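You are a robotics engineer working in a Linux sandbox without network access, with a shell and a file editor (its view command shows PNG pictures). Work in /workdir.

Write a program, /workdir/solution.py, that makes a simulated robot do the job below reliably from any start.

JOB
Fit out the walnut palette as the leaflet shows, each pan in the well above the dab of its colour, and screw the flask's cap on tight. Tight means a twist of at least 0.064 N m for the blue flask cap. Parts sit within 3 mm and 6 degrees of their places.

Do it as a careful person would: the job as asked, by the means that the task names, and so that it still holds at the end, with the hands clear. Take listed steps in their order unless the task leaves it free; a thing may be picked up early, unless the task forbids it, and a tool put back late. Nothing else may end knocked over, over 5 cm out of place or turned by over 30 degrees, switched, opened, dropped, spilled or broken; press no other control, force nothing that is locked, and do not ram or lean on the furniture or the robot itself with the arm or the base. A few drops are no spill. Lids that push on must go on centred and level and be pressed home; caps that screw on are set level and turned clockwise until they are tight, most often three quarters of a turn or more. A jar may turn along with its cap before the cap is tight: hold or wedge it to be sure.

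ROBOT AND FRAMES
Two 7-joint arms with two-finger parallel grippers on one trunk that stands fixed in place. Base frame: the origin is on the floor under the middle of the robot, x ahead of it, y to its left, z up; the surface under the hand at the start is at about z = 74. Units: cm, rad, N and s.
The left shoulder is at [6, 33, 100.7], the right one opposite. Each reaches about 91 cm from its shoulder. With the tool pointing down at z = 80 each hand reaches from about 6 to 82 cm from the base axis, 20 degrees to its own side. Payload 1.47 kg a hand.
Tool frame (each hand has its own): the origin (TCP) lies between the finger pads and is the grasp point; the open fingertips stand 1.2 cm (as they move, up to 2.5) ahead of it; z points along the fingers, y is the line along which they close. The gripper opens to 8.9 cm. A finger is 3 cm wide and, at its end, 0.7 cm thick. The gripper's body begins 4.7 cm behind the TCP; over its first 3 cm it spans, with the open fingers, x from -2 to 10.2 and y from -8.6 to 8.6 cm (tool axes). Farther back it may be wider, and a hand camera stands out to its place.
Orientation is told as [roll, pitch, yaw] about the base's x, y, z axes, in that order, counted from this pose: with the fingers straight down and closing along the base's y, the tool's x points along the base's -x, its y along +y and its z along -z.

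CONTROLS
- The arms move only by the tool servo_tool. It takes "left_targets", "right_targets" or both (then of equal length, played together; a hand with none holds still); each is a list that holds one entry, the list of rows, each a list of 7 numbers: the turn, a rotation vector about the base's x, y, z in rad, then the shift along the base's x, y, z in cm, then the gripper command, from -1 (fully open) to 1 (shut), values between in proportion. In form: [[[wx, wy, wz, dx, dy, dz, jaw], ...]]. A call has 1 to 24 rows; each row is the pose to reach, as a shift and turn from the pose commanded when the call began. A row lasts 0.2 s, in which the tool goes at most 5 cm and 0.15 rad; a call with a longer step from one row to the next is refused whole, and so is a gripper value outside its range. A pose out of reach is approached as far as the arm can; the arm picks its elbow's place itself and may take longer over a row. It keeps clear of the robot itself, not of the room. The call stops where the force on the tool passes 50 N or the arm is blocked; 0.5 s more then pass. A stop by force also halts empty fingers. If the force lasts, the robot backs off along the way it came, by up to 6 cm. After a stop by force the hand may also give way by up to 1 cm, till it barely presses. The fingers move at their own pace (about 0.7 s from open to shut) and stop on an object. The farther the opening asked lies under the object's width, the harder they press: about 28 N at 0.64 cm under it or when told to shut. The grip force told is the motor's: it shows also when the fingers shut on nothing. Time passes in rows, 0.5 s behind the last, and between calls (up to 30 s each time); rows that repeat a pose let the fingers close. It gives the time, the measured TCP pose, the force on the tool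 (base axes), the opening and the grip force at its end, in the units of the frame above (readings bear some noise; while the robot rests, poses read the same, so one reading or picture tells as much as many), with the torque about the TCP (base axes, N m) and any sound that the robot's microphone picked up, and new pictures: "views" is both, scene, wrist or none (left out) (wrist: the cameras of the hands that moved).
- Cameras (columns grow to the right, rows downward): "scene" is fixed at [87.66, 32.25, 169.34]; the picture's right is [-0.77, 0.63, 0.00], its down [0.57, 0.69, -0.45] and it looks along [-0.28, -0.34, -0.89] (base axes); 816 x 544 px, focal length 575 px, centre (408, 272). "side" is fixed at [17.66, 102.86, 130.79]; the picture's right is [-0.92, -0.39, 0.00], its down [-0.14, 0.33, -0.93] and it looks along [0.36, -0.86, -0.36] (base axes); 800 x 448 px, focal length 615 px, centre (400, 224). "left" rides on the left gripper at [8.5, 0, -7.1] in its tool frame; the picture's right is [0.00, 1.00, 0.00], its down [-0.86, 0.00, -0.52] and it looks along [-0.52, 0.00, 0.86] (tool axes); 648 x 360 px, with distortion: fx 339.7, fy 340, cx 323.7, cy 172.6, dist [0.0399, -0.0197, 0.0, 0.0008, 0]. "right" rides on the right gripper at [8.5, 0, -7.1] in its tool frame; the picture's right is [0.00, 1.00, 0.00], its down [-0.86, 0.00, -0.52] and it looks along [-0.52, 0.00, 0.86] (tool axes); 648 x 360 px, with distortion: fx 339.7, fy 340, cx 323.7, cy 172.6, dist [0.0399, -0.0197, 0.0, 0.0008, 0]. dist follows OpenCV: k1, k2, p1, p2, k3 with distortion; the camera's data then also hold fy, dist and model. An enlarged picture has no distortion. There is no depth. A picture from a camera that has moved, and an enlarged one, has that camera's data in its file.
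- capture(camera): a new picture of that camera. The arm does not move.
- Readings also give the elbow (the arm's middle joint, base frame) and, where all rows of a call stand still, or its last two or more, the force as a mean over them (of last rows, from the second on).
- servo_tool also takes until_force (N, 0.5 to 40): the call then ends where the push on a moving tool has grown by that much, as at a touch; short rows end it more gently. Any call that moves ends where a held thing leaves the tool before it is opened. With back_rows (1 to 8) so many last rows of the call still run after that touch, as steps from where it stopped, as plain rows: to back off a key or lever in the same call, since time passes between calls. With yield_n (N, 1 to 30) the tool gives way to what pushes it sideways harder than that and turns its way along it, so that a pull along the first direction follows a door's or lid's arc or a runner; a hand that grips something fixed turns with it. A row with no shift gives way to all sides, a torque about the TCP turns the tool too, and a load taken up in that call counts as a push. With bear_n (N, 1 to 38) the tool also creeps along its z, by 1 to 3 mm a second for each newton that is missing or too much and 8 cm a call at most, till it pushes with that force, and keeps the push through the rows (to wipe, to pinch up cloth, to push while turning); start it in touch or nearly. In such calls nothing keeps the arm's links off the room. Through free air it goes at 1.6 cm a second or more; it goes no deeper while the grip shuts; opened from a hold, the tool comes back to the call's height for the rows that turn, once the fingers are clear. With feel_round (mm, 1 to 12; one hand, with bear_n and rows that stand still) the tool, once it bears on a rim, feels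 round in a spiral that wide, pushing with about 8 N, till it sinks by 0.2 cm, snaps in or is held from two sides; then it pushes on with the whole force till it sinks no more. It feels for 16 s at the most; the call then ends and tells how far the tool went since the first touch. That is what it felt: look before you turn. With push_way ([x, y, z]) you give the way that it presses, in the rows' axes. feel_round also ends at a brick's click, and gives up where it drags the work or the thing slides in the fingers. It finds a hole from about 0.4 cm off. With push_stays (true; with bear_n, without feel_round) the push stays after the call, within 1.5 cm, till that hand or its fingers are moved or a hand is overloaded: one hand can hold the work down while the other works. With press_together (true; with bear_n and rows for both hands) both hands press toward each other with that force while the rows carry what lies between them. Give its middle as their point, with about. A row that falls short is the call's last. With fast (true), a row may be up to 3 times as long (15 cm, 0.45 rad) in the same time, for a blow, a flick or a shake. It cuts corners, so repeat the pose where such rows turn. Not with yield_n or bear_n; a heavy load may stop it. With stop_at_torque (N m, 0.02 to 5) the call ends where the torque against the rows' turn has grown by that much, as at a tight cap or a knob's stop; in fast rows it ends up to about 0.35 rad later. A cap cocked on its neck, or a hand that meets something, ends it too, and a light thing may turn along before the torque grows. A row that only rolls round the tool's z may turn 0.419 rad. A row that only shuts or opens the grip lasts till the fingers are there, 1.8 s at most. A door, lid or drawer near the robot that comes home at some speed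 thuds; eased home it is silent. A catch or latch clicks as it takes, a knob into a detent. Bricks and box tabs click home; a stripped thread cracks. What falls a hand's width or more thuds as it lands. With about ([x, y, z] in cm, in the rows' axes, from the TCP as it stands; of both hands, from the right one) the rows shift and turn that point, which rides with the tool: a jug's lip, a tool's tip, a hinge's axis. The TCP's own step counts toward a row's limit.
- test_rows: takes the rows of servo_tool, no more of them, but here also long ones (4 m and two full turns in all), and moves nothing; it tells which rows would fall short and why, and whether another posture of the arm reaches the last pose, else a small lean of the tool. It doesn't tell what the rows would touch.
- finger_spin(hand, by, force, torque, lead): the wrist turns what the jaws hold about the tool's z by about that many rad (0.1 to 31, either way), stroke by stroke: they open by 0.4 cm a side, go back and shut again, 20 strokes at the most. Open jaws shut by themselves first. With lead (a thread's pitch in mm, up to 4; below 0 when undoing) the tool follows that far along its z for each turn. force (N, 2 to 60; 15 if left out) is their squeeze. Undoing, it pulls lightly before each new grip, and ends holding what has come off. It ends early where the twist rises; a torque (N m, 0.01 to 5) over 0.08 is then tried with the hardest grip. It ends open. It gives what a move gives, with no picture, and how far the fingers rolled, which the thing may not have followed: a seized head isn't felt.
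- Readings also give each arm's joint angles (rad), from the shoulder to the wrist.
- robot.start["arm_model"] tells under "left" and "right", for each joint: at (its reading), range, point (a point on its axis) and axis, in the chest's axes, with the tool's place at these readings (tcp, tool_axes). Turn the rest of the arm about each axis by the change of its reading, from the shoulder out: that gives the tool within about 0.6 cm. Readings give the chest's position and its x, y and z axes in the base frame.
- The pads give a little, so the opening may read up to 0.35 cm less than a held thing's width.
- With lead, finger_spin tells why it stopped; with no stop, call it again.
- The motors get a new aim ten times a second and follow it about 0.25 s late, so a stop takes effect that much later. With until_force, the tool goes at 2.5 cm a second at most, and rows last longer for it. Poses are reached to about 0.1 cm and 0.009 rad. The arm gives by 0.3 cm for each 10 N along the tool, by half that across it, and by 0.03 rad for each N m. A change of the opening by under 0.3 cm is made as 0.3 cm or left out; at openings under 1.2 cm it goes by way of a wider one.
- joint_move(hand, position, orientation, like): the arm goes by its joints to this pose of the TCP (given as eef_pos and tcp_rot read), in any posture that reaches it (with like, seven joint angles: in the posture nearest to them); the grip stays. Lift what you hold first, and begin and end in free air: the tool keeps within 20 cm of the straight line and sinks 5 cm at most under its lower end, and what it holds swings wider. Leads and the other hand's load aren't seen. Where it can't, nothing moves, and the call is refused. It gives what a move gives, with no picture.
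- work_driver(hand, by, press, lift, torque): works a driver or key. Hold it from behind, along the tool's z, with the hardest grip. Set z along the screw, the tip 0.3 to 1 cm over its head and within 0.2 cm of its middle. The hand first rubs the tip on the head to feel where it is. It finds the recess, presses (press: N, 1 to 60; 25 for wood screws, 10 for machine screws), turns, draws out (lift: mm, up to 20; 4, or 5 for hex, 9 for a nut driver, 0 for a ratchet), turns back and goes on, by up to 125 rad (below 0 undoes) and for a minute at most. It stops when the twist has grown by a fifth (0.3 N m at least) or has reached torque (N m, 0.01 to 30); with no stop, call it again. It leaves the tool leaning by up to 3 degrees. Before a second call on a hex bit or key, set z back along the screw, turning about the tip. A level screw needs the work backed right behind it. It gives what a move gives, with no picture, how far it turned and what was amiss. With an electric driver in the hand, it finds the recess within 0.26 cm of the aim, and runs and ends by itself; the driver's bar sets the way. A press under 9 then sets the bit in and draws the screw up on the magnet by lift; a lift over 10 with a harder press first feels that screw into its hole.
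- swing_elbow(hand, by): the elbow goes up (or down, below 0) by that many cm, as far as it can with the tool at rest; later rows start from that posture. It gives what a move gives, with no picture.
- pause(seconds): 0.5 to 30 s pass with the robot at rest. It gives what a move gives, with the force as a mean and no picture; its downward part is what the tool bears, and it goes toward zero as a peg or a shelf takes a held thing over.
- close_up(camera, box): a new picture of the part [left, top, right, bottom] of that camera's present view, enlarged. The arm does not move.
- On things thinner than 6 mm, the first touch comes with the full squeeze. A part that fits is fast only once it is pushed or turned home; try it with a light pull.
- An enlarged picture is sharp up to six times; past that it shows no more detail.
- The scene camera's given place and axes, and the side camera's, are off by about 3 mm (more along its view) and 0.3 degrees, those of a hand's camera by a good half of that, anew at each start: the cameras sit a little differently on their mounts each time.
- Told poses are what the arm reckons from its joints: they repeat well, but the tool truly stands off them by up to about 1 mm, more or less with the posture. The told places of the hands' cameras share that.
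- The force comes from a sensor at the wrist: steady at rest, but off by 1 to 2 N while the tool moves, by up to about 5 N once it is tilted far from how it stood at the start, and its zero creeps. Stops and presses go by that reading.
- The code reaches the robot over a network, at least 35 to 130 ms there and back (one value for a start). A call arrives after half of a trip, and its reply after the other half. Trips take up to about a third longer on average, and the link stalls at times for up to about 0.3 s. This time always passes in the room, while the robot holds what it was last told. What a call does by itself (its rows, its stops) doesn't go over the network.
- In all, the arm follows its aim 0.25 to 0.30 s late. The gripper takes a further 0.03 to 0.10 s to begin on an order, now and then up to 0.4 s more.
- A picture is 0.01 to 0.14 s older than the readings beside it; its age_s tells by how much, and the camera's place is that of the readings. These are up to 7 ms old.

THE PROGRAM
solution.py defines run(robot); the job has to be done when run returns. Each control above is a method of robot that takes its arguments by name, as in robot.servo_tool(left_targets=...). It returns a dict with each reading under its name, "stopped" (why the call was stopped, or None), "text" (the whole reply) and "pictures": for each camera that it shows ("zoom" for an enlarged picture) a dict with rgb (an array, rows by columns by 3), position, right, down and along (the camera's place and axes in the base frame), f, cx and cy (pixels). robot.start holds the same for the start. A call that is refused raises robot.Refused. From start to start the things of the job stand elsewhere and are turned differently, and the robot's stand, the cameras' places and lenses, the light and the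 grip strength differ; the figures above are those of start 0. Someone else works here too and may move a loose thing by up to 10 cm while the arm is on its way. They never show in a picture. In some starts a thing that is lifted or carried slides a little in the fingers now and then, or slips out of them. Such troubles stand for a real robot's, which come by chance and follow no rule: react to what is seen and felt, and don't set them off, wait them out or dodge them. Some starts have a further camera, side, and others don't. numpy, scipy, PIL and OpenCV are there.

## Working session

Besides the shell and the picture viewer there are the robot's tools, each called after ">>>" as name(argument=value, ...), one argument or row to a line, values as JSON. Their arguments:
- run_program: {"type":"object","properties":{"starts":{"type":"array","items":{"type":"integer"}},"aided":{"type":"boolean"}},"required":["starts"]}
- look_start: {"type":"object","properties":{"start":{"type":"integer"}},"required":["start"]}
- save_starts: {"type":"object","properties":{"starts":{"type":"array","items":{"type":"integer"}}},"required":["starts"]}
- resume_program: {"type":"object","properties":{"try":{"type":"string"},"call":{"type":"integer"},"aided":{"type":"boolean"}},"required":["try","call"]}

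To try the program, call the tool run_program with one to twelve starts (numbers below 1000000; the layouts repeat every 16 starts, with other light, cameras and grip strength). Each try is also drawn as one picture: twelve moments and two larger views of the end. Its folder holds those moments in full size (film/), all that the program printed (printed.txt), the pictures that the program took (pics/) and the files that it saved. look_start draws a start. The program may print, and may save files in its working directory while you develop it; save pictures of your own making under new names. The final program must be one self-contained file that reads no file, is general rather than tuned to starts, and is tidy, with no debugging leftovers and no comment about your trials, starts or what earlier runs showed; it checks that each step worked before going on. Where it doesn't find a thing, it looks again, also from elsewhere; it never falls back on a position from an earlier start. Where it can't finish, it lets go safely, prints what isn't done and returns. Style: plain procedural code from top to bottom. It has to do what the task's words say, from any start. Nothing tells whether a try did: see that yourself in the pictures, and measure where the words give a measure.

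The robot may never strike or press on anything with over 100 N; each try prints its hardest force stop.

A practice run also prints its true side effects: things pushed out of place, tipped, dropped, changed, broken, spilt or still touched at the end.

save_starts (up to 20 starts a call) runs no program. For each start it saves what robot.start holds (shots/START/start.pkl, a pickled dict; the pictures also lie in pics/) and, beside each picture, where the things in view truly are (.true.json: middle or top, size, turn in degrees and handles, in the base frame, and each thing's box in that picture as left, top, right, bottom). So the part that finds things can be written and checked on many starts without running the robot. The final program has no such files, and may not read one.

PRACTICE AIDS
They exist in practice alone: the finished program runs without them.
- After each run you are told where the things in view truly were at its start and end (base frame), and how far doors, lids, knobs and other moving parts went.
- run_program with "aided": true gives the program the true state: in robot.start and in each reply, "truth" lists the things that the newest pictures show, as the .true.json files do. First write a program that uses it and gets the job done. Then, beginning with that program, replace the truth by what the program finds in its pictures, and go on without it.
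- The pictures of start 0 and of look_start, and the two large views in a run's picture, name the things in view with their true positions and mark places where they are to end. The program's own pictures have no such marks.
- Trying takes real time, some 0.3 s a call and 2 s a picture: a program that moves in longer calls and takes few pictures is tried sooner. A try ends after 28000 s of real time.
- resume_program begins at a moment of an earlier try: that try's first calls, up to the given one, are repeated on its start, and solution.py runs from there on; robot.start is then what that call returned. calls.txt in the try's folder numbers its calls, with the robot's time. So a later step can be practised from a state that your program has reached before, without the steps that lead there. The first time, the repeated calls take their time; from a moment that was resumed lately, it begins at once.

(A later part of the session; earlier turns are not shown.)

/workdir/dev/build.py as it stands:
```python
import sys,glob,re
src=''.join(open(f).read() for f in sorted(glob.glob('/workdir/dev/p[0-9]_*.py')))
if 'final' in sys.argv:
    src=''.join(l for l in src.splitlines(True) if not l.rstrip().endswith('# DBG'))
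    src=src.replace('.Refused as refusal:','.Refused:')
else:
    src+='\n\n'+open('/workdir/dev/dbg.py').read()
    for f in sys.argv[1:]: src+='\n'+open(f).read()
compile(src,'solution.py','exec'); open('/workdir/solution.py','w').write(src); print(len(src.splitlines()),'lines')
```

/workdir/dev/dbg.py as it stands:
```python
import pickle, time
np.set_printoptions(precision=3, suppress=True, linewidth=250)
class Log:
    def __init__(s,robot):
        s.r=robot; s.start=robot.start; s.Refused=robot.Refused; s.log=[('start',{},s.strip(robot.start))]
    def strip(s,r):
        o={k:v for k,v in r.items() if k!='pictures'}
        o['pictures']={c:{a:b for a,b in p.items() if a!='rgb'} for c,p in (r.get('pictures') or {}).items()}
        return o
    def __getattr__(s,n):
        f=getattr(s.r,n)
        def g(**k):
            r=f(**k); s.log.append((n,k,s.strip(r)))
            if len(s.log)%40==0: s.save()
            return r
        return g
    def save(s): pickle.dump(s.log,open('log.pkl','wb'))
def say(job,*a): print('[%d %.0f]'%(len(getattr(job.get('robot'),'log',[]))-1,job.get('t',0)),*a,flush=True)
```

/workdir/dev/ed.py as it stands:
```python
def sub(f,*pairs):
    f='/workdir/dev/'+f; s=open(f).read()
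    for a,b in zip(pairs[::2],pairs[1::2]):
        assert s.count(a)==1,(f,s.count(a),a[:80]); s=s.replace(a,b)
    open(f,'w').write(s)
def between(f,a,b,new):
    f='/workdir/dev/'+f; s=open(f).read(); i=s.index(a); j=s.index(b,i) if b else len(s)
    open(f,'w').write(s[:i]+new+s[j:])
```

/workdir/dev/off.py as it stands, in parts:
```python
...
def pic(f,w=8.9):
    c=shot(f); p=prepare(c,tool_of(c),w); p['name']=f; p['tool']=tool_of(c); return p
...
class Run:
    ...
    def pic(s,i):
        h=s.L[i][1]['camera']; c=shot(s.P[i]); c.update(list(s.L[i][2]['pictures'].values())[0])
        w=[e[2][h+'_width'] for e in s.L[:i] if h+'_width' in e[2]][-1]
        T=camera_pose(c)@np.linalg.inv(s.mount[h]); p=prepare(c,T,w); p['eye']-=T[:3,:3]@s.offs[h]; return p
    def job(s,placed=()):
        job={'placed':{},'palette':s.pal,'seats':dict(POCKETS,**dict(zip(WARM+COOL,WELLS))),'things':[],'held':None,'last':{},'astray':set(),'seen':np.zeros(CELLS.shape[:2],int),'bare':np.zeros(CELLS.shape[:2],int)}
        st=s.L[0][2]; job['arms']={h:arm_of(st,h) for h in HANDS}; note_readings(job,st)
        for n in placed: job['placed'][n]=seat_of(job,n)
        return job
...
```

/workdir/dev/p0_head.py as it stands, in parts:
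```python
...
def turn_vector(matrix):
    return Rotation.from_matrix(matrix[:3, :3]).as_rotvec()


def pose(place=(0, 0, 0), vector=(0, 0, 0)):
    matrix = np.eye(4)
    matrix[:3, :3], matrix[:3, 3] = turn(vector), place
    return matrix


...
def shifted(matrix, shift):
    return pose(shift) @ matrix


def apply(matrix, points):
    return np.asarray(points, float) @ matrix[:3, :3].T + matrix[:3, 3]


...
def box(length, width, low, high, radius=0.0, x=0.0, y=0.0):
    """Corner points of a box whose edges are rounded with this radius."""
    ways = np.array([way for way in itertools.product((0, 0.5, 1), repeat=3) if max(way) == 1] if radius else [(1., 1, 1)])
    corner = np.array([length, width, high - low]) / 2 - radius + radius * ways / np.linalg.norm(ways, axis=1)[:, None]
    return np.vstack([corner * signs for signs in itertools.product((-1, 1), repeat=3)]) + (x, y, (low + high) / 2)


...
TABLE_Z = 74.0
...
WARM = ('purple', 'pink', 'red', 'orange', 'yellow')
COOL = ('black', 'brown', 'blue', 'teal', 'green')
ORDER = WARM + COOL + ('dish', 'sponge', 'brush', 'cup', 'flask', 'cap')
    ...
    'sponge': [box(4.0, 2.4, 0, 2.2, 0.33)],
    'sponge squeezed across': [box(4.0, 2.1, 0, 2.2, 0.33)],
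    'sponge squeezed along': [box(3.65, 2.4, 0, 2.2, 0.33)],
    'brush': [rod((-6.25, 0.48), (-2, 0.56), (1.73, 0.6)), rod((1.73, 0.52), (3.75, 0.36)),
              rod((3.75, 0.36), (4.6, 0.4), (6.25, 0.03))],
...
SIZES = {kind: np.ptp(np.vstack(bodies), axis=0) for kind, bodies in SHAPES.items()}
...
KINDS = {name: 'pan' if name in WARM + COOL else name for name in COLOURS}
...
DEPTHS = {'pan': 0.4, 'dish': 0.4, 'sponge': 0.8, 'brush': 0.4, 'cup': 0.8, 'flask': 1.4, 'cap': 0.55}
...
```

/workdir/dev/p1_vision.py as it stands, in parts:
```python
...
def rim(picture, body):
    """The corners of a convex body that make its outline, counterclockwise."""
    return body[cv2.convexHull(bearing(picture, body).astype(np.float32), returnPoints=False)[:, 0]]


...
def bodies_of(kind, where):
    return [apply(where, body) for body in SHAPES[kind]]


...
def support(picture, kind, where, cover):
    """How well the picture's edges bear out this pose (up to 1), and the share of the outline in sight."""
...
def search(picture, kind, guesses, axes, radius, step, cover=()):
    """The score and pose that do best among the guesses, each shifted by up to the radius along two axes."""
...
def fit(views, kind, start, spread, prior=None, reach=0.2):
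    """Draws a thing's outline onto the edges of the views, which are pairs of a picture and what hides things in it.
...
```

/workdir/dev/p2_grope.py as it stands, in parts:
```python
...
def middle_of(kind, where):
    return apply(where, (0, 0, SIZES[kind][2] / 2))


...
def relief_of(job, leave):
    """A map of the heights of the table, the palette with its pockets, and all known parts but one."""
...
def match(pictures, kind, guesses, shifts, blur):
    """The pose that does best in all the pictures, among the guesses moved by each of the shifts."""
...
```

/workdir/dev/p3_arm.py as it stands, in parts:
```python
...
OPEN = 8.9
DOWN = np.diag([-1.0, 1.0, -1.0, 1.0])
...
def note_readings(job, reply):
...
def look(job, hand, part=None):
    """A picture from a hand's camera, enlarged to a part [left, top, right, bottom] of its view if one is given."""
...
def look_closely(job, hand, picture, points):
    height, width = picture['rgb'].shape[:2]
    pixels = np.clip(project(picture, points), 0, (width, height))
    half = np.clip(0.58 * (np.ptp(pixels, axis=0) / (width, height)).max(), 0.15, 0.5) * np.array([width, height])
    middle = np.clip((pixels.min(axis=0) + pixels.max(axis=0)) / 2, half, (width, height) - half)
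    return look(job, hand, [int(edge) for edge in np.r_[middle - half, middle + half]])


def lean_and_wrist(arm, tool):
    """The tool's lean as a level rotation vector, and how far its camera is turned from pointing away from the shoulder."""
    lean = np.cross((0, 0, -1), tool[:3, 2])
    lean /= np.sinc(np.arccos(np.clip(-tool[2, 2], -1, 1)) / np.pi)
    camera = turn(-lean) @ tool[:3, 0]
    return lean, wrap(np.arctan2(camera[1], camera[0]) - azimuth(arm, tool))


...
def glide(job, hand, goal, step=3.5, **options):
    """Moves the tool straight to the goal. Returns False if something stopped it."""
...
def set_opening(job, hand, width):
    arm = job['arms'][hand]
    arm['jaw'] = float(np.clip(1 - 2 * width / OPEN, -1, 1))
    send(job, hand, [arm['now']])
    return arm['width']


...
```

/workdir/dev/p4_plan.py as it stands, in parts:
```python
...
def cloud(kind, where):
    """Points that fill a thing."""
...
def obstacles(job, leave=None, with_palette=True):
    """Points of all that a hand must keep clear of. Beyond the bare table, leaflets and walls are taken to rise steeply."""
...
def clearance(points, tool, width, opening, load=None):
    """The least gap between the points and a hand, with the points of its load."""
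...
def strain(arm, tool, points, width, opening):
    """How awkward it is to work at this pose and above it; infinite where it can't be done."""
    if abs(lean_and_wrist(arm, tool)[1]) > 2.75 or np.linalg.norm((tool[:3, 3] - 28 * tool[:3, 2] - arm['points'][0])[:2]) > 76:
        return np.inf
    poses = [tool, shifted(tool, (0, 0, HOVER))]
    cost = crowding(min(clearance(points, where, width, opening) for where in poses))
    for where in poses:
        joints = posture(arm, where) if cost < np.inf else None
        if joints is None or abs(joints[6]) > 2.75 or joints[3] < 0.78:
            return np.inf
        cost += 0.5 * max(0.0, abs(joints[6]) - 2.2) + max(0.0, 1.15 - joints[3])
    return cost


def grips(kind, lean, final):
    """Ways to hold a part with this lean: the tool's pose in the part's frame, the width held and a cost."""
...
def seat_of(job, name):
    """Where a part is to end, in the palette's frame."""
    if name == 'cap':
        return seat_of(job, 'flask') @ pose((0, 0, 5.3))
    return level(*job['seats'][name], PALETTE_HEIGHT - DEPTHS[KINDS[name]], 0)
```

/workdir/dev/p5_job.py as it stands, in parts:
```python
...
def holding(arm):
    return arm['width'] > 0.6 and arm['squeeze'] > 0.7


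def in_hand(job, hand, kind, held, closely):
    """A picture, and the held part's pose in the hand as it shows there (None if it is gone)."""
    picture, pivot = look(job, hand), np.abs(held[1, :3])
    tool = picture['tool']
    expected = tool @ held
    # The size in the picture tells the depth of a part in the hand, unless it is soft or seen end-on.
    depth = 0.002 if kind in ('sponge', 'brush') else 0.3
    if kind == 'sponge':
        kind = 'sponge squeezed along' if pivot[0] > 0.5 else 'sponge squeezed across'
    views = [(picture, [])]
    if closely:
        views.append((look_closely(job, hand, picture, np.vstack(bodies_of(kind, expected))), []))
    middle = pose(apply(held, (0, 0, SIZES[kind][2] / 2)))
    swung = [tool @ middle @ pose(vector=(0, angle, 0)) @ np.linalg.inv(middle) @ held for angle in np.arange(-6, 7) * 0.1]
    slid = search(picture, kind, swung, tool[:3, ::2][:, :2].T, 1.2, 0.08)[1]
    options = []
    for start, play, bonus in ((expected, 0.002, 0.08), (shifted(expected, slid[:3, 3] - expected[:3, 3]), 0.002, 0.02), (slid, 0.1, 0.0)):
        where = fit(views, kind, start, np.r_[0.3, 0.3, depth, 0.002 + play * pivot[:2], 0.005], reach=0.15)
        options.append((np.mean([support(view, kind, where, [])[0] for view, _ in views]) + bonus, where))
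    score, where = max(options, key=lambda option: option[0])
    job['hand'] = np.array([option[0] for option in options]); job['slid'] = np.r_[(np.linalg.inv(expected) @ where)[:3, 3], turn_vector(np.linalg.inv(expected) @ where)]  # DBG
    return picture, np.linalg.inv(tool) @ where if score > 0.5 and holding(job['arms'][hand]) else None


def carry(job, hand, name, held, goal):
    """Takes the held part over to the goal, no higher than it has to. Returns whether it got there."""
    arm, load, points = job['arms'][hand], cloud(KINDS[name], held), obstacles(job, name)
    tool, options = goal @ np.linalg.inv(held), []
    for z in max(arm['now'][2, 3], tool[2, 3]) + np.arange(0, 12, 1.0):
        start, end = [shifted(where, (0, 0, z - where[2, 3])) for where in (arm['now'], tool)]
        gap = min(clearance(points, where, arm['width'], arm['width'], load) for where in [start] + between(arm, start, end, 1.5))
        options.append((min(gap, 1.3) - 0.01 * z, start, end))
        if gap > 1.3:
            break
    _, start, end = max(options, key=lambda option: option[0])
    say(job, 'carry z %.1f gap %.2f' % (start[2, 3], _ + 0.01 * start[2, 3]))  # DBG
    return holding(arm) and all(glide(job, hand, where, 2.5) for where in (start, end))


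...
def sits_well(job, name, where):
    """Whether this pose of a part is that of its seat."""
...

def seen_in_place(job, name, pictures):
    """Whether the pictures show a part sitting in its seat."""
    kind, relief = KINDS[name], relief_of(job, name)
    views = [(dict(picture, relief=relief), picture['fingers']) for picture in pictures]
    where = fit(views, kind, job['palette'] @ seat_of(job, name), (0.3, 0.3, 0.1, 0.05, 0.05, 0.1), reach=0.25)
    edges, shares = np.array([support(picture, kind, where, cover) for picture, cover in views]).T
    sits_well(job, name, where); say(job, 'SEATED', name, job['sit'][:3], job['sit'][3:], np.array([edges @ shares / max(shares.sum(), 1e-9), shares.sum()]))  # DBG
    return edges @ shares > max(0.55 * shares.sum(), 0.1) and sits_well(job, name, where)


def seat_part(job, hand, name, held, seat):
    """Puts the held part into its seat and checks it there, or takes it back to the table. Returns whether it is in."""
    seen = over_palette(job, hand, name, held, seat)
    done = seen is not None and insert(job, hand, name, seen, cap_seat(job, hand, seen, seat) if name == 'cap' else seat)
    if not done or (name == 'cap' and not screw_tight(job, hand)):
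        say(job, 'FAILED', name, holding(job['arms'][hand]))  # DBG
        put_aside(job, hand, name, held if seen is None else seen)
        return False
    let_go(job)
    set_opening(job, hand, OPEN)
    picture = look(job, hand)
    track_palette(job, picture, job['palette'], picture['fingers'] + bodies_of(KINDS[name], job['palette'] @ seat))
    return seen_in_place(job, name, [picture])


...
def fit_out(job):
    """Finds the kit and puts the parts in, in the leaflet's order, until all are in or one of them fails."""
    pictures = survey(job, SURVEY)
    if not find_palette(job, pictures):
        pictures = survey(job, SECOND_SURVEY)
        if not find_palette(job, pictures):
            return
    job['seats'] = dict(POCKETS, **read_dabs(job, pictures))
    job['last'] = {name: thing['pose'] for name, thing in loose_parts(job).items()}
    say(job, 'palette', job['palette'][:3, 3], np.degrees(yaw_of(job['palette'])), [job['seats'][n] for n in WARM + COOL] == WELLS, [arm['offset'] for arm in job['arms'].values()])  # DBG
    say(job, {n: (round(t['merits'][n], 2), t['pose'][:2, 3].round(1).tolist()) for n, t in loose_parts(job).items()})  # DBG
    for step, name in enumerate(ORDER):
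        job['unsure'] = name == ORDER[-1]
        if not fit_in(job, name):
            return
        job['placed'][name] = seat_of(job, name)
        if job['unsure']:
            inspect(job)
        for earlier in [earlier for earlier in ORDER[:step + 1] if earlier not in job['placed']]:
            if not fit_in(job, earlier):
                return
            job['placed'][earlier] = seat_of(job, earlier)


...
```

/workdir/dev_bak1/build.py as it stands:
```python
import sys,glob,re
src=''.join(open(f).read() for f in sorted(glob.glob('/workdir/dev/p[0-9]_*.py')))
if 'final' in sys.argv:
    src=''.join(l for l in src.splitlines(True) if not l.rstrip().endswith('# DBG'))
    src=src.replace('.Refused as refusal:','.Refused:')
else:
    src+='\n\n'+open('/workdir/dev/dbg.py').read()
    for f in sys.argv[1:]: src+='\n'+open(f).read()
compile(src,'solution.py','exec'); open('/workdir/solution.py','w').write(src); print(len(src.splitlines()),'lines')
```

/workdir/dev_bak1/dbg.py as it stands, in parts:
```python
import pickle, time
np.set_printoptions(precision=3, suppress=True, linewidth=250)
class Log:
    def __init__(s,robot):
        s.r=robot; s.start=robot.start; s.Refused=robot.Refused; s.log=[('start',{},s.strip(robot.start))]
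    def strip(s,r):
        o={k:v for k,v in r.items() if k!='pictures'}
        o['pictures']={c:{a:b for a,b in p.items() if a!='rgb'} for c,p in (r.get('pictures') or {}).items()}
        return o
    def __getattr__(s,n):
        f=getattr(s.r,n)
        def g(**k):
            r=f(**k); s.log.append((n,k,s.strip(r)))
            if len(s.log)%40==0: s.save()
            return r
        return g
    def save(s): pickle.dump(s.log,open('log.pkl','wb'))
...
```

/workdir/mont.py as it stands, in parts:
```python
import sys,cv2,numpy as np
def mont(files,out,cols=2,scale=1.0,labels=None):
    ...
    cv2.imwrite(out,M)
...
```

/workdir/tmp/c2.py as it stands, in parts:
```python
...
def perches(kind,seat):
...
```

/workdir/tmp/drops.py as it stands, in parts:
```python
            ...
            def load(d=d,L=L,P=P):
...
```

```bash
cd /workdir && cat > tmp/c4.py <<'E'
exec(open('/workdir/dev/off.py').read())
for d in sorted(glob.glob('runs/01[24]_start*')):
    R=Run(d[5:])
    for l in R.txt:
        m=re.match(r'\[(\d+) \d+\] over sponge',l)
        if not m: continue
        i=int(m[1]); i=max(k for k in R.P if k<=i); p=R.pic(i); h=R.L[i][1]['camera']; w=[e[2][h+'_width'] for e in R.L[:i] if h+'_width' in e[2]][-1]
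        t=[t for t in R.L[i][2]['truth'] if 'sponge' in t['name']][0]; c=apply(np.linalg.inv(p['tool']),t['centre'])
        g=[g for g in grips('sponge',0,True) if (g['width']>3)==(w>3)][0]; held=np.linalg.inv(g['tool']); piv=np.abs(held[1,:3])
        out=[]
        for add in (0,0.08,0.16,0.24):
            S=np.diag(np.r_[1-piv*(1-(w+add)/SIZES['sponge']),1])
            wh=fit([(p,[])],'sponge',p['tool']@held@S,(0.3,0.3,0.002,0.002,0.002,0.005),reach=0.15)
            out.append('%.2f %s'%(support(p,'sponge',wh,[])[0],apply(np.linalg.inv(p['tool'])@wh,(0,0,1.1))[:2].round(2)))
        print(d[5:],w,c.round(2),*out)
E
python3 tmp/c4.py
```

```text
012_start0 2.0 [ 0.15 -0.04  2.32] 0.84 [-0.05  0.02] 0.81 [-0.06  0.  ] 0.67 [-0.05 -0.04] 0.50 [-0.05 -0.01]
012_start10 2.0 [0.04 0.07 2.19] 0.00 [0.02 0.05] -0.04 [0.02 0.07] -0.06 [ 0.04 -0.01] -0.07 [0.03 0.01]
012_start11 2.08 [-0.02 -0.03  2.19] 0.83 [-0.15  0.01] 0.89 [-0.16  0.01] 0.71 [-0.16  0.06] 0.67 [-0.16 -0.08]
012_start2 2.02 [0.23 0.14 2.41] 0.88 [0.14 0.  ] 0.75 [ 0.12 -0.03] 0.68 [0.12 0.07] 0.47 [0.13 0.01]
012_start3 3.56 [-0.32  0.05  2.41] 0.75 [-0.17 -0.  ] 0.70 [-0.17 -0.03] 0.65 [-0.08  0.07] 0.61 [-0.08  0.12]
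012_start5 3.56 [ 0.02 -0.16  2.19] 0.88 [-0.03 -0.  ] 0.79 [-0.03  0.04] 0.68 [-0.03  0.08] 0.62 [-0.03  0.07]
012_start6 2.03 [0.11 0.14 2.27] 0.73 [0.04 0.01] 0.83 [ 0.03 -0.02] 0.71 [0.02 0.02] 0.63 [0.04 0.06]
012_start7 2.0 [-0.01  0.05  2.28] 0.87 [-0.06 -0.02] 0.79 [-0.07  0.01] 0.74 [-0.06  0.05] 0.72 [-0.06  0.09]
012_start8 1.95 [0.23 0.08 2.23] 0.88 [0.05 0.02] 0.78 [ 0.06 -0.01] 0.71 [0.06 0.02] 0.58 [0.05 0.04]
012_start9 2.04 [0.29 0.07 2.26] 0.87 [0.03 0.02] 0.90 [0.02 0.  ] 0.79 [-0.04 -0.04] 0.69 [-0.01 -0.06]
014_start1 2.05 [-0.08 -0.09  2.39] 0.85 [-0.04 -0.01] 0.77 [-0.06  0.03] 0.63 [-0.05  0.07] 0.61 [-0.05  0.11]
014_start13 2.03 [0.14 0.05 2.45] 0.89 [0.1 0. ] 0.80 [ 0.1  -0.03] 0.66 [ 0.1  -0.01] 0.58 [0.1  0.04]
014_start4 2.03 [ 0.01 -0.07  2.42] 0.88 [ 0.02 -0.  ] 0.79 [-0.01 -0.03] 0.70 [0.01 0.07] 0.59 [0.01 0.04]
014_start7 1.85 [0.09 0.05 2.4 ] 0.89 [ 0.05 -0.01] 0.77 [0.04 0.02] 0.76 [0.04 0.07] 0.63 [0.04 0.1 ]
014_start7 1.91 [ 0.1  -0.1   2.37] 0.83 [0.04 0.  ] 0.73 [0.04 0.  ] 0.64 [0.04 0.04] 0.53 [0.03 0.02]
```

```bash
cd /workdir && cp -r dev dev_bak2 && cat dev/ed.py && python3 - <<'E'
exec(open('/workdir/dev/ed.py').read())
sub('p0_head.py',"""    'sponge squeezed across': [box(4.0, 2.1, 0, 2.2, 0.33)],
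    'sponge squeezed along': [box(3.65, 2.4, 0, 2.2, 0.33)],
""","")
between('p5_job.py','def in_hand(','def carry(','''def rigid_in_hand(views, kind, held):
    """The score and pose of a held part, which may have slid between the fingers and swung round the line along which they close."""
    picture, pivot = views[0][0], np.abs(held[1, :3])
    tool, middle = picture['tool'], pose(middle_of(kind, held))
    swung = [tool @ middle @ pose(vector=(0, angle, 0)) @ np.linalg.inv(middle) @ held for angle in np.arange(-6, 7) * 0.1]
    expected, slid = tool @ held, search(picture, kind, swung, tool[:3, ::2][:, :2].T, 1.2, 0.08)[1]
    # The size in the picture tells the depth of a part in the hand, unless it is seen end-on.
    depth, options = 0.002 if kind == 'brush' else 0.3, []
    for start, play, bonus in ((expected, 0.002, 0.08), (shifted(expected, slid[:3, 3] - expected[:3, 3]), 0.002, 0.02), (slid, 0.1, 0.0)):
        where = fit(views, kind, start, np.r_[0.3, 0.3, depth, 0.002 + play * pivot[:2], 0.005], reach=0.15)
        options.append((np.mean([support(view, kind, where, [])[0] for view, _ in views]) + bonus, where))
    return max(options, key=lambda option: option[0])


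def sponge_in_hand(views, held, width):
    """The score and pose of the squeezed sponge. Its outline hides any tilt, so it counts only if it sits as it was gripped."""
    squeeze = np.diag(np.r_[1 - np.abs(held[1, :3]) * (1 - width / SIZES['sponge']), 1])
    where = fit(views, 'sponge', views[0][0]['tool'] @ held @ squeeze, (0.3, 0.3, 0.002, 0.002, 0.002, 0.002), reach=0.15)
    return support(views[0][0], 'sponge', where, [])[0] - 0.12, where @ np.linalg.inv(squeeze)


def in_hand(job, hand, kind, held, closely):
    """A picture, and the held part's pose in the hand as it shows there (None if it is not to be seen there)."""
    arm, picture = job['arms'][hand], look(job, hand)
    views = [(picture, [])]
    if closely:
        views.append((look_closely(job, hand, picture, np.vstack(bodies_of(kind, picture['tool'] @ held))), []))
    score, where = sponge_in_hand(views, held, arm['width']) if kind == 'sponge' else rigid_in_hand(views, kind, held)
    job['hand'] = np.array([score]); expected = picture['tool'] @ held; job['slid'] = np.r_[(np.linalg.inv(expected) @ where)[:3, 3], turn_vector(np.linalg.inv(expected) @ where)]  # DBG
    return picture, np.linalg.inv(picture['tool']) @ where if score > 0.5 and holding(arm) else None


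''')
between('p5_job.py','def seen_in_place(','def seat_part(','''def perches(kind, seat):
    """Poses in which a part has one side down in its pocket and the other up on the rim."""
    for way in np.array([(1, 0, 0), (-1, 0, 0), (0, 1, 0), (0, -1, 0)]):
        slope = DEPTHS[kind] / (np.abs(way) @ SIZES[kind] - 0.3)
        yield seat @ pose(0.25 * way + (0, 0, DEPTHS[kind] / 2), slope * np.cross(way, (0, 0, 1)))


def seen_in_place(job, name, pictures):
    """Whether the pictures show a part sitting in its seat. The soft sponge may have ridden up on the rim unfelt."""
    kind, relief, seat = KINDS[name], relief_of(job, name), job['palette'] @ seat_of(job, name)
    views = [(dict(picture, relief=relief), picture['fingers']) for picture in pictures]
    fits = [(0.0, fit(views, kind, seat, (0.3, 0.3, 0.1, 0.05, 0.05, 0.1), reach=0.25))]
    if kind == 'sponge' and len(views) > 1:
        fits += [(0.04, fit(views, kind, perch, (0.3, 0.3, 0.3, 0.1, 0.1, 0.1), reach=0.25)) for perch in perches(kind, seat)]
    options = []
    for doubt, where in fits:
        edges, shares = np.array([support(picture, kind, where, cover) for picture, cover in views]).T
        options.append((edges @ shares / max(shares.sum(), 0.2) - doubt, where))
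    score, where = max(options, key=lambda option: option[0])
    sits_well(job, name, where); say(job, 'SEATED', name, job['sit'][:3], job['sit'][3:], np.array([option[0] for option in options] + [shares.sum()]))  # DBG
    return score > 0.55 and sits_well(job, name, where)


''')
sub('p5_job.py',"job['unsure'] = name == ORDER[-1]","job['unsure'] = name in ('sponge', 'cap')")
sub('p4_plan.py',"""    if abs(lean_and_wrist(arm, tool)[1]) > 2.75 or np.linalg.norm((tool[:3, 3] - 28 * tool[:3, 2] - arm['points'][0])[:2]) > 76:
        return np.inf
""","""    shoulder, wrist = arm['points'][0, :2], tool[:2, 3] - 28 * tool[:2, 2]
    # Under a leaning hand the elbow swings out the way of the wrist.
    elbow, walls = (shoulder + wrist) / 2 - 13 * tool[:2, 2], points[points[:, 2] > TABLE_Z + 25, :2]
    if (abs(lean_and_wrist(arm, tool)[1]) > 2.75 or np.linalg.norm(wrist - shoulder) > 76
            or np.linalg.norm(walls - elbow, axis=1).min(initial=99) < 15):
        return np.inf
""")
E
python3 dev/build.py; python3 - <<'E'
exec(open('/workdir/dev/off.py').read())
# how well does the elbow guess follow the real elbow?
for d in sorted(glob.glob('runs/01[234]_start*')):
    L=pickle.load(open(d+'/log.pkl','rb')); worst=[]
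    for i,(n,k,r) in enumerate(L[3:]):
        if 'right_elbow' in r:
            T=pose(r['right_eef_pos'],Rotation.from_euler('xyz',r['right_tcp_rot']).as_rotvec())@DOWN
            e=(np.array([6,-33])+T[:2,3]-28*T[:2,2])/2-13*T[:2,2]
            if T[2,3]<95: worst.append((r['right_elbow'][1]-e[1],r['right_elbow'][1],T[1,2],i))
    w=np.array(worst); w=w[w[:,1]<-33]
    if len(w): print(d[5:],w[w[:,0].argmin()].round(1),w[w[:,1].argmin()].round(1))
E
```

```text
def sub(f,*pairs):
    f='/workdir/dev/'+f; s=open(f).read()
    for a,b in zip(pairs[::2],pairs[1::2]):
        assert s.count(a)==1,(f,s.count(a),a[:80]); s=s.replace(a,b)
    open(f,'w').write(s)
def between(f,a,b,new):
    f='/workdir/dev/'+f; s=open(f).read(); i=s.index(a); j=s.index(b,i) if b else len(s)
    open(f,'w').write(s[:i]+new+s[j:])
1616 lines
012_start0 [  1.  -35.8  -0.  374. ] [  3.5 -40.7   0.  396. ]
012_start10 [-10.7 -33.    0.  712. ] [ -0.3 -33.2   0.  508. ]
012_start11 [ -0.9 -33.    0.  294. ] [ -0.9 -33.    0.  294. ]
012_start2 [ -6.7 -34.5  -0.  394. ] [  1.8 -37.   -0.  571. ]
012_start5 [ -0.5 -33.4  -0.  626. ] [ -0.5 -33.4  -0.  626. ]
012_start6 [  4.1 -36.3  -0.  731. ] [  4.1 -36.4   0.  730. ]
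012_start7 [ -2.4 -33.1   0.  418. ] [ -2.4 -33.1   0.  418. ]
012_start8 [ -7.1 -34.6   0.  657. ] [  1.  -35.5  -0.  598. ]
012_start9 [ -4.2 -45.4   0.4 351. ] [ -4.2 -45.4   0.4 351. ]
013_start12 [-13.  -33.2  -0.  567. ] [ -7.7 -33.5  -0.  467. ]
013_start13 [ -4.8 -33.2  -0.2 566. ] [  4.3 -39.7  -0.  560. ]
013_start14 [ -0.2 -33.1   0.  398. ] [  1.4 -36.3  -0.  478. ]
013_start15 [-17.2 -36.6  -0.  413. ] [  2.5 -39.1  -0.  578. ]
013_start17 [-16.5 -39.4   0.  533. ] [-16.5 -39.4   0.  533. ]
014_start1 [-11.  -34.7   0.  435. ] [  2.1 -37.4  -0.  364. ]
014_start13 [ -6.9 -33.4   0.  357. ] [  4.5 -39.6   0.  455. ]
014_start4 [ -6.7 -35.5   0.2 187. ] [  3.3 -40.5   0.  340. ]
014_start7 [ -2.4 -33.    0.  265. ] [  2.3 -45.5   0.8 511. ]
```

```bash
cd /workdir && sed -i 's/min(initial=99) < 15)/min(initial=99) < 17)/' dev/p4_plan.py && cat > dev/exp2.py <<'E'
_carry = carry
def carry(job, hand, name, held, goal):
    if 'todo' not in job:
        job['rng'] = rng = np.random.default_rng(int(abs(job['robot'].start['left_eef_pos'][0] * 1000)))
        job['todo'] = {rng.choice(WARM + COOL), rng.choice(['dish', 'sponge']), rng.choice(['brush', 'cup']), 'flask', 'cap'}
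    if name not in job['todo']:
        return _carry(job, hand, name, held, goal)
    job['todo'].discard(name)
    arm, share = job['arms'][hand], job['rng'].uniform(0.1, 1)
    path = between(arm, arm['now'], goal @ np.linalg.inv(held), 1.0)
    load, points = cloud(KINDS[name], held), obstacles(job, name)
    tool, options = goal @ np.linalg.inv(held), []
    for z in max(arm['now'][2, 3], tool[2, 3]) + np.arange(0, 12, 1.0):
        start, end = [shifted(where, (0, 0, z - where[2, 3])) for where in (arm['now'], tool)]
        gap = min(clearance(points, where, arm['width'], arm['width'], load) for where in [start] + between(arm, start, end, 1.5))
        options.append((min(gap, 1.3) - 0.01 * z, start, end))
        if gap > 1.3:
            break
    _, start, end = max(options, key=lambda option: option[0])
    glide(job, hand, start, 2.5)
    path = between(arm, arm['now'], end, 2.5)
    path = path[:max(1, int(share * len(path)) + 1)][:22]
    rows = [[*turn_vector(where[:3, :3] @ arm['now'][:3, :3].T), *(where[:3, 3] - arm['now'][:3, 3]), arm['jaw'] if i < len(path) - 2 else 1 - 2 * (arm['width'] + 1.5) / OPEN] for i, where in enumerate(path)]
    note_readings(job, job['robot'].servo_tool(**{hand + '_targets': [np.array(rows).tolist()]}))
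    set_opening(job, hand, arm['width'] + 0.5)
    say(job, 'DROP', name, arm['now'][:3, 3])
    return False
E
python3 dev/build.py dev/exp2.py
```

```text
1644 lines
```

>>> run_program(
  starts=[0,2,3,11,15,5],
  aided=true,
)

```text
start 0: the program ran to its end; ended at 1709 s after 968 calls; force stops 0; side effects: none; picture: runs/015_start0/film.png
truly, at the start (base frame, cm): walnut palette middle [61.3, -14.7, 75.0], turned -90.0 degrees; yellow whole pan middle [56.8, 5.1, 74.6], turned -3.0 degrees; orange whole pan middle [42.4, 16.8, 74.6], turned -61.0 degrees; red whole pan middle [59.3, 19.5, 74.6], turned -145.0 degrees; pink whole pan middle [62.0, 4.8, 74.6], turned 75.0 degrees; purple whole pan middle [68.3, 7.6, 74.6], turned 143.0 degrees; green whole pan middle [51.0, 9.9, 74.6], turned 39.0 degrees; teal whole pan middle [71.2, 13.3, 74.6], turned 145.0 degrees; blue whole pan middle [40.2, 9.2, 74.6], turned 87.0 degrees; brown whole pan middle [76.1, 0.9, 74.6], turned -40.0 degrees; black whole pan middle [76.6, 27.5, 74.6], turned -137.0 degrees; china mixing dish middle [45.6, -28.6, 74.7], turned 156.0 degrees; blotting sponge middle [74.5, -19.2, 75.1], turned 107.0 degrees; steel water cup middle [60.4, -55.5, 75.6], turned 144.0 degrees; water flask middle [43.8, -7.4, 77.2], turned 46.0 degrees; travel brush middle [63.5, -39.6, 74.6], turned 43.0 degrees
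truly, at the end (base frame, cm): walnut palette middle [61.2, -14.7, 75.0], turned -91.0 degrees; yellow whole pan middle [62.6, -4.5, 76.2], turned -91.0 degrees; orange whole pan middle [62.5, -7.0, 76.2], turned -91.0 degrees; red whole pan middle [62.6, -9.5, 76.2], turned -90.0 degrees; pink whole pan middle [62.5, -12.0, 76.2], turned -90.0 degrees; purple whole pan middle [62.5, -14.5, 76.2], turned 89.0 degrees; green whole pan middle [56.8, -4.5, 76.2], turned 90.0 degrees; teal whole pan middle [56.7, -6.9, 76.2], turned 89.0 degrees; blue whole pan middle [56.7, -9.5, 76.2], turned 89.0 degrees; brown whole pan middle [56.7, -11.9, 76.2], turned -91.0 degrees; black whole pan middle [56.7, -14.4, 76.2], turned 89.0 degrees; china mixing dish middle [59.0, -19.0, 76.3], turned -90.0 degrees; blotting sponge middle [66.4, -19.0, 76.3], turned 90.0 degrees; steel water cup middle [57.6, -24.4, 76.8], turned 140.0 degrees; water flask middle [64.8, -24.5, 77.8], turned 90.0 degrees; travel brush middle [67.2, -9.6, 76.2], turned -91.0 degrees

start 2: the program ran to its end; ended at 1576 s after 903 calls; force stops 0; side effects: none; picture: runs/015_start2/film.png
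truly, at the start (base frame, cm): walnut palette middle [62.5, -6.6, 75.0], turned -93.0 degrees; yellow whole pan middle [46.0, 18.6, 74.6], turned 129.0 degrees; orange whole pan middle [48.8, 4.7, 74.6], turned 43.0 degrees; red whole pan middle [61.1, 14.8, 74.6], turned -158.0 degrees; pink whole pan middle [82.2, 9.2, 74.6], turned 84.0 degrees; purple whole pan middle [54.0, 10.7, 74.6], turned -20.0 degrees; green whole pan middle [55.6, 29.8, 74.6], turned 60.0 degrees; teal whole pan middle [54.5, 19.3, 74.6], turned -5.0 degrees; blue whole pan middle [73.2, 21.5, 74.6], turned 68.0 degrees; brown whole pan middle [63.4, 20.1, 74.6], turned -96.0 degrees; black whole pan middle [49.3, -8.2, 74.6], turned 29.0 degrees; china mixing dish middle [35.0, -22.8, 74.7], turned -44.0 degrees; blotting sponge middle [74.0, -26.4, 75.1], turned -144.0 degrees; steel water cup middle [61.0, -44.8, 75.6], turned -72.0 degrees; water flask middle [62.2, -34.6, 77.2], turned -118.0 degrees; travel brush middle [61.0, -24.2, 74.6], turned 13.0 degrees
truly, at the end (base frame, cm): walnut palette middle [62.5, -6.7, 75.0], turned -93.0 degrees; yellow whole pan middle [64.3, 3.4, 76.2], turned 87.0 degrees; orange whole pan middle [64.2, 1.0, 76.2], turned 87.0 degrees; red whole pan middle [64.0, -1.5, 76.2], turned -93.0 degrees; pink whole pan middle [63.9, -4.1, 76.2], turned 87.0 degrees; purple whole pan middle [63.8, -6.6, 76.2], turned -93.0 degrees; green whole pan middle [58.5, 3.8, 76.2], turned 87.0 degrees; teal whole pan middle [58.4, 1.3, 76.2], turned -93.0 degrees; blue whole pan middle [58.3, -1.2, 76.2], turned 86.0 degrees; brown whole pan middle [58.2, -3.7, 76.2], turned -93.0 degrees; black whole pan middle [58.0, -6.2, 76.2], turned 87.0 degrees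; china mixing dish middle [60.1, -10.9, 76.3], turned -93.0 degrees; blotting sponge middle [67.5, -11.2, 76.3], turned -93.0 degrees; steel water cup middle [58.5, -16.3, 76.8], turned -121.0 degrees; water flask middle [65.6, -16.6, 77.8], turned -93.0 degrees; travel brush middle [68.8, -1.7, 76.2], turned -93.0 degrees

start 3: the program ran to its end; ended at 2633 s after 1449 calls; force stops 0; side effects: none; picture: runs/015_start3/film.png
truly, at the start (base frame, cm): walnut palette middle [65.3, 5.2, 75.0], turned -91.0 degrees; yellow whole pan middle [79.2, 10.6, 74.6], turned 59.0 degrees; orange whole pan middle [79.6, 40.1, 74.6], turned 160.0 degrees; red whole pan middle [49.6, 27.2, 74.6], turned -106.0 degrees; pink whole pan middle [68.0, 29.2, 74.6], turned 153.0 degrees; purple whole pan middle [54.5, 32.2, 74.6], turned 172.0 degrees; green whole pan middle [75.8, 32.9, 74.6], turned -60.0 degrees; teal whole pan middle [77.5, 27.6, 74.6], turned 44.0 degrees; blue whole pan middle [61.8, 40.2, 74.6], turned 116.0 degrees; brown whole pan middle [59.4, 23.6, 74.6], turned -72.0 degrees; black whole pan middle [77.7, 21.5, 74.6], turned 148.0 degrees; china mixing dish middle [48.2, 7.0, 74.7], turned -147.0 degrees; blotting sponge middle [59.9, -25.5, 75.1], turned -113.0 degrees; steel water cup middle [43.7, -12.3, 75.6], turned -129.0 degrees; water flask middle [80.1, -26.4, 77.2], turned -56.0 degrees; travel brush middle [62.0, -15.9, 74.6], turned -38.0 degrees
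truly, at the end (base frame, cm): walnut palette middle [65.2, 5.2, 75.0], turned -91.0 degrees; yellow whole pan middle [66.7, 15.4, 76.2], turned 88.0 degrees; orange whole pan middle [66.6, 12.9, 76.2], turned -91.0 degrees; red whole pan middle [66.6, 10.4, 76.2], turned -91.0 degrees; pink whole pan middle [66.6, 7.9, 76.2], turned 89.0 degrees; purple whole pan middle [66.5, 5.4, 76.2], turned 89.0 degrees; green whole pan middle [60.9, 15.5, 76.2], turned -91.0 degrees; teal whole pan middle [60.9, 13.0, 76.2], turned 89.0 degrees; blue whole pan middle [60.8, 10.5, 76.2], turned 89.0 degrees; brown whole pan middle [60.8, 8.0, 76.2], turned -91.0 degrees; black whole pan middle [60.7, 5.5, 76.2], turned 89.0 degrees; china mixing dish middle [63.0, 0.9, 76.3], turned -91.0 degrees; blotting sponge middle [70.4, 0.8, 76.3], turned 89.0 degrees; steel water cup middle [61.5, -4.5, 76.8], turned -126.0 degrees; water flask middle [68.8, -4.7, 77.8], turned -90.0 degrees; travel brush middle [71.4, 10.4, 76.2], turned -91.0 degrees

start 11: the program ran to its end; ended at 1979 s after 1020 calls; force stops 0; side effects: none; picture: runs/015_start11/film.png
truly, at the start (base frame, cm): walnut palette middle [48.8, 4.6, 75.0], turned 10.0 degrees; yellow whole pan middle [57.7, 19.4, 74.6], turned 118.0 degrees; orange whole pan middle [67.5, -0.2, 74.6], turned 135.0 degrees; red whole pan middle [41.4, 27.9, 74.6], turned 95.0 degrees; pink whole pan middle [57.7, 28.1, 74.6], turned 91.0 degrees; purple whole pan middle [42.2, 42.5, 74.6], turned 40.0 degrees; green whole pan middle [69.5, 6.7, 74.6], turned -134.0 degrees; teal whole pan middle [63.1, 19.0, 74.6], turned 96.0 degrees; blue whole pan middle [38.3, 32.9, 74.6], turned 25.0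 degrees; brown whole pan middle [59.5, 35.6, 74.6], turned -66.0 degrees; black whole pan middle [74.8, 10.6, 74.6], turned 153.0 degrees; china mixing dish middle [52.7, -31.0, 74.7], turned 83.0 degrees; blotting sponge middle [68.5, -25.4, 75.1], turned -57.0 degrees; steel water cup middle [70.7, -13.2, 75.6], turned -2.0 degrees; water flask middle [50.1, -12.7, 77.2], turned -28.0 degrees; travel brush middle [80.2, -25.4, 74.6], turned -48.0 degrees
truly, at the end (base frame, cm): walnut palette middle [48.8, 4.6, 75.0], turned 10.0 degrees; yellow whole pan middle [38.5, 4.1, 76.2], turned -170.0 degrees; orange whole pan middle [41.0, 4.5, 76.2], turned -170.0 degrees; red whole pan middle [43.4, 5.0, 76.2], turned 10.0 degrees; pink whole pan middle [45.9, 5.4, 76.2], turned 10.0 degrees; purple whole pan middle [48.4, 5.9, 76.2], turned 10.0 degrees; green whole pan middle [39.6, -1.6, 76.2], turned 10.0 degrees; teal whole pan middle [42.0, -1.1, 76.2], turned 10.0 degrees; blue whole pan middle [44.5, -0.7, 76.2], turned 10.0 degrees; brown whole pan middle [47.0, -0.3, 76.2], turned -170.0 degrees; black whole pan middle [49.4, 0.2, 76.2], turned -169.0 degrees; china mixing dish middle [53.4, 3.4, 76.3], turned 10.0 degrees; blotting sponge middle [52.0, 10.6, 76.3], turned 11.0 degrees; steel water cup middle [59.0, 3.0, 76.8], turned 9.0 degrees; water flask middle [57.8, 10.1, 77.8], turned 11.0 degrees; travel brush middle [42.6, 9.6, 76.2], turned 10.0 degrees

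start 15: the program ran to its end; ended at 1067 s after 593 calls; force stops 0; side effects: none; picture: runs/015_start15/film.png
truly, at the start (base frame, cm): walnut palette middle [47.8, -10.8, 75.0], turned 164.0 degrees; yellow whole pan middle [58.0, 26.4, 74.6], turned 73.0 degrees; orange whole pan middle [48.4, 8.6, 74.6], turned -157.0 degrees; red whole pan middle [54.2, 4.9, 74.6], turned 88.0 degrees; pink whole pan middle [60.4, 18.3, 74.6], turned -129.0 degrees; purple whole pan middle [68.6, -2.6, 74.6], turned -125.0 degrees; green whole pan middle [75.8, 8.4, 74.6], turned -125.0 degrees; teal whole pan middle [35.9, 18.2, 74.6], turned 123.0 degrees; blue whole pan middle [65.7, -14.7, 74.6], turned -145.0 degrees; brown whole pan middle [43.9, 6.0, 74.6], turned -29.0 degrees; black whole pan middle [61.7, 8.4, 74.6], turned -120.0 degrees; china mixing dish middle [71.8, -10.3, 74.7], turned -6.0 degrees; blotting sponge middle [47.5, -38.0, 75.1], turned -89.0 degrees; steel water cup middle [69.7, -32.7, 75.6], turned 163.0 degrees; water flask middle [65.7, -24.7, 77.2], turned 176.0 degrees; travel brush middle [64.3, -49.8, 74.6], turned -33.0 degrees
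truly, at the end (base frame, cm): walnut palette middle [47.8, -10.8, 75.0], turned 164.0 degrees; yellow whole pan middle [57.3, -14.9, 76.2], turned -16.0 degrees; orange whole pan middle [54.9, -14.1, 76.2], turned 165.0 degrees; red whole pan middle [52.5, -13.5, 76.2], turned -16.0 degrees; pink whole pan middle [50.1, -12.8, 76.2], turned 164.0 degrees; purple whole pan middle [47.7, -12.1, 76.2], turned 164.0 degrees; green whole pan middle [75.8, 8.4, 74.6], turned -125.0 degrees; teal whole pan middle [35.9, 18.2, 74.6], turned 123.0 degrees; blue whole pan middle [62.4, -13.2, 74.6], turned 144.0 degrees; brown whole pan middle [51.7, -7.2, 76.2], turned -16.0 degrees; black whole pan middle [49.3, -6.6, 76.2], turned 164.0 degrees; china mixing dish middle [71.8, -10.3, 74.7], turned -6.0 degrees; blotting sponge middle [47.5, -38.0, 75.1], turned -89.0 degrees; steel water cup middle [69.7, -32.7, 75.6], turned 163.0 degrees; water flask middle [65.7, -24.7, 77.2], turned 176.0 degrees; travel brush middle [64.3, -49.8, 74.6], turned -33.0 degrees

start 5: the program ran to its end; ended at 2499 s after 1372 calls; force stops 0; side effects: none; picture: runs/015_start5/film.png
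truly, at the start (base frame, cm): walnut palette middle [45.4, 5.8, 75.0], turned 37.0 degrees; yellow whole pan middle [61.8, 25.4, 74.6], turned -177.0 degrees; orange whole pan middle [58.7, 36.2, 74.6], turned 4.0 degrees; red whole pan middle [60.2, 43.9, 74.6], turned -32.0 degrees; pink whole pan middle [56.9, 28.0, 74.6], turned 74.0 degrees; purple whole pan middle [70.2, 17.0, 74.6], turned 27.0 degrees; green whole pan middle [71.4, 8.1, 74.6], turned 86.0 degrees; teal whole pan middle [76.1, 37.5, 74.6], turned -149.0 degrees; blue whole pan middle [39.5, 26.1, 74.6], turned 114.0 degrees; brown whole pan middle [70.8, 36.4, 74.6], turned 160.0 degrees; black whole pan middle [44.7, 23.4, 74.6], turned 144.0 degrees; china mixing dish middle [44.4, -23.1, 74.7], turned -48.0 degrees; blotting sponge middle [55.2, -27.6, 75.1], turned -101.0 degrees; steel water cup middle [66.5, -5.8, 75.6], turned -166.0 degrees; water flask middle [61.8, -32.7, 77.2], turned 80.0 degrees; travel brush middle [76.4, -27.7, 74.6], turned -65.0 degrees
truly, at the end (base frame, cm): walnut palette middle [45.3, 5.9, 75.0], turned 37.0 degrees; yellow whole pan middle [36.4, 0.8, 76.2], turned -143.0 degrees; orange whole pan middle [38.4, 2.3, 76.2], turned 37.0 degrees; red whole pan middle [40.4, 3.8, 76.2], turned -143.0 degrees; pink whole pan middle [42.4, 5.3, 76.2], turned 37.0 degrees; purple whole pan middle [44.4, 6.8, 76.2], turned 37.0 degrees; green whole pan middle [39.9, -3.8, 76.2], turned 37.0 degrees; teal whole pan middle [41.9, -2.3, 76.2], turned -143.0 degrees; blue whole pan middle [43.8, -0.8, 76.2], turned 37.0 degrees; brown whole pan middle [45.8, 0.7, 76.2], turned 37.0 degrees; black whole pan middle [47.9, 2.2, 76.2], turned 36.0 degrees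; china mixing dish middle [50.0, 6.8, 76.3], turned 37.0 degrees; blotting sponge middle [45.6, 12.7, 76.3], turned -143.0 degrees; steel water cup middle [55.3, 9.0, 76.8], turned -128.0 degrees; water flask middle [51.0, 14.8, 77.8], turned -143.0 degrees; travel brush middle [37.6, 7.6, 76.2], turned 37.0 degrees
```

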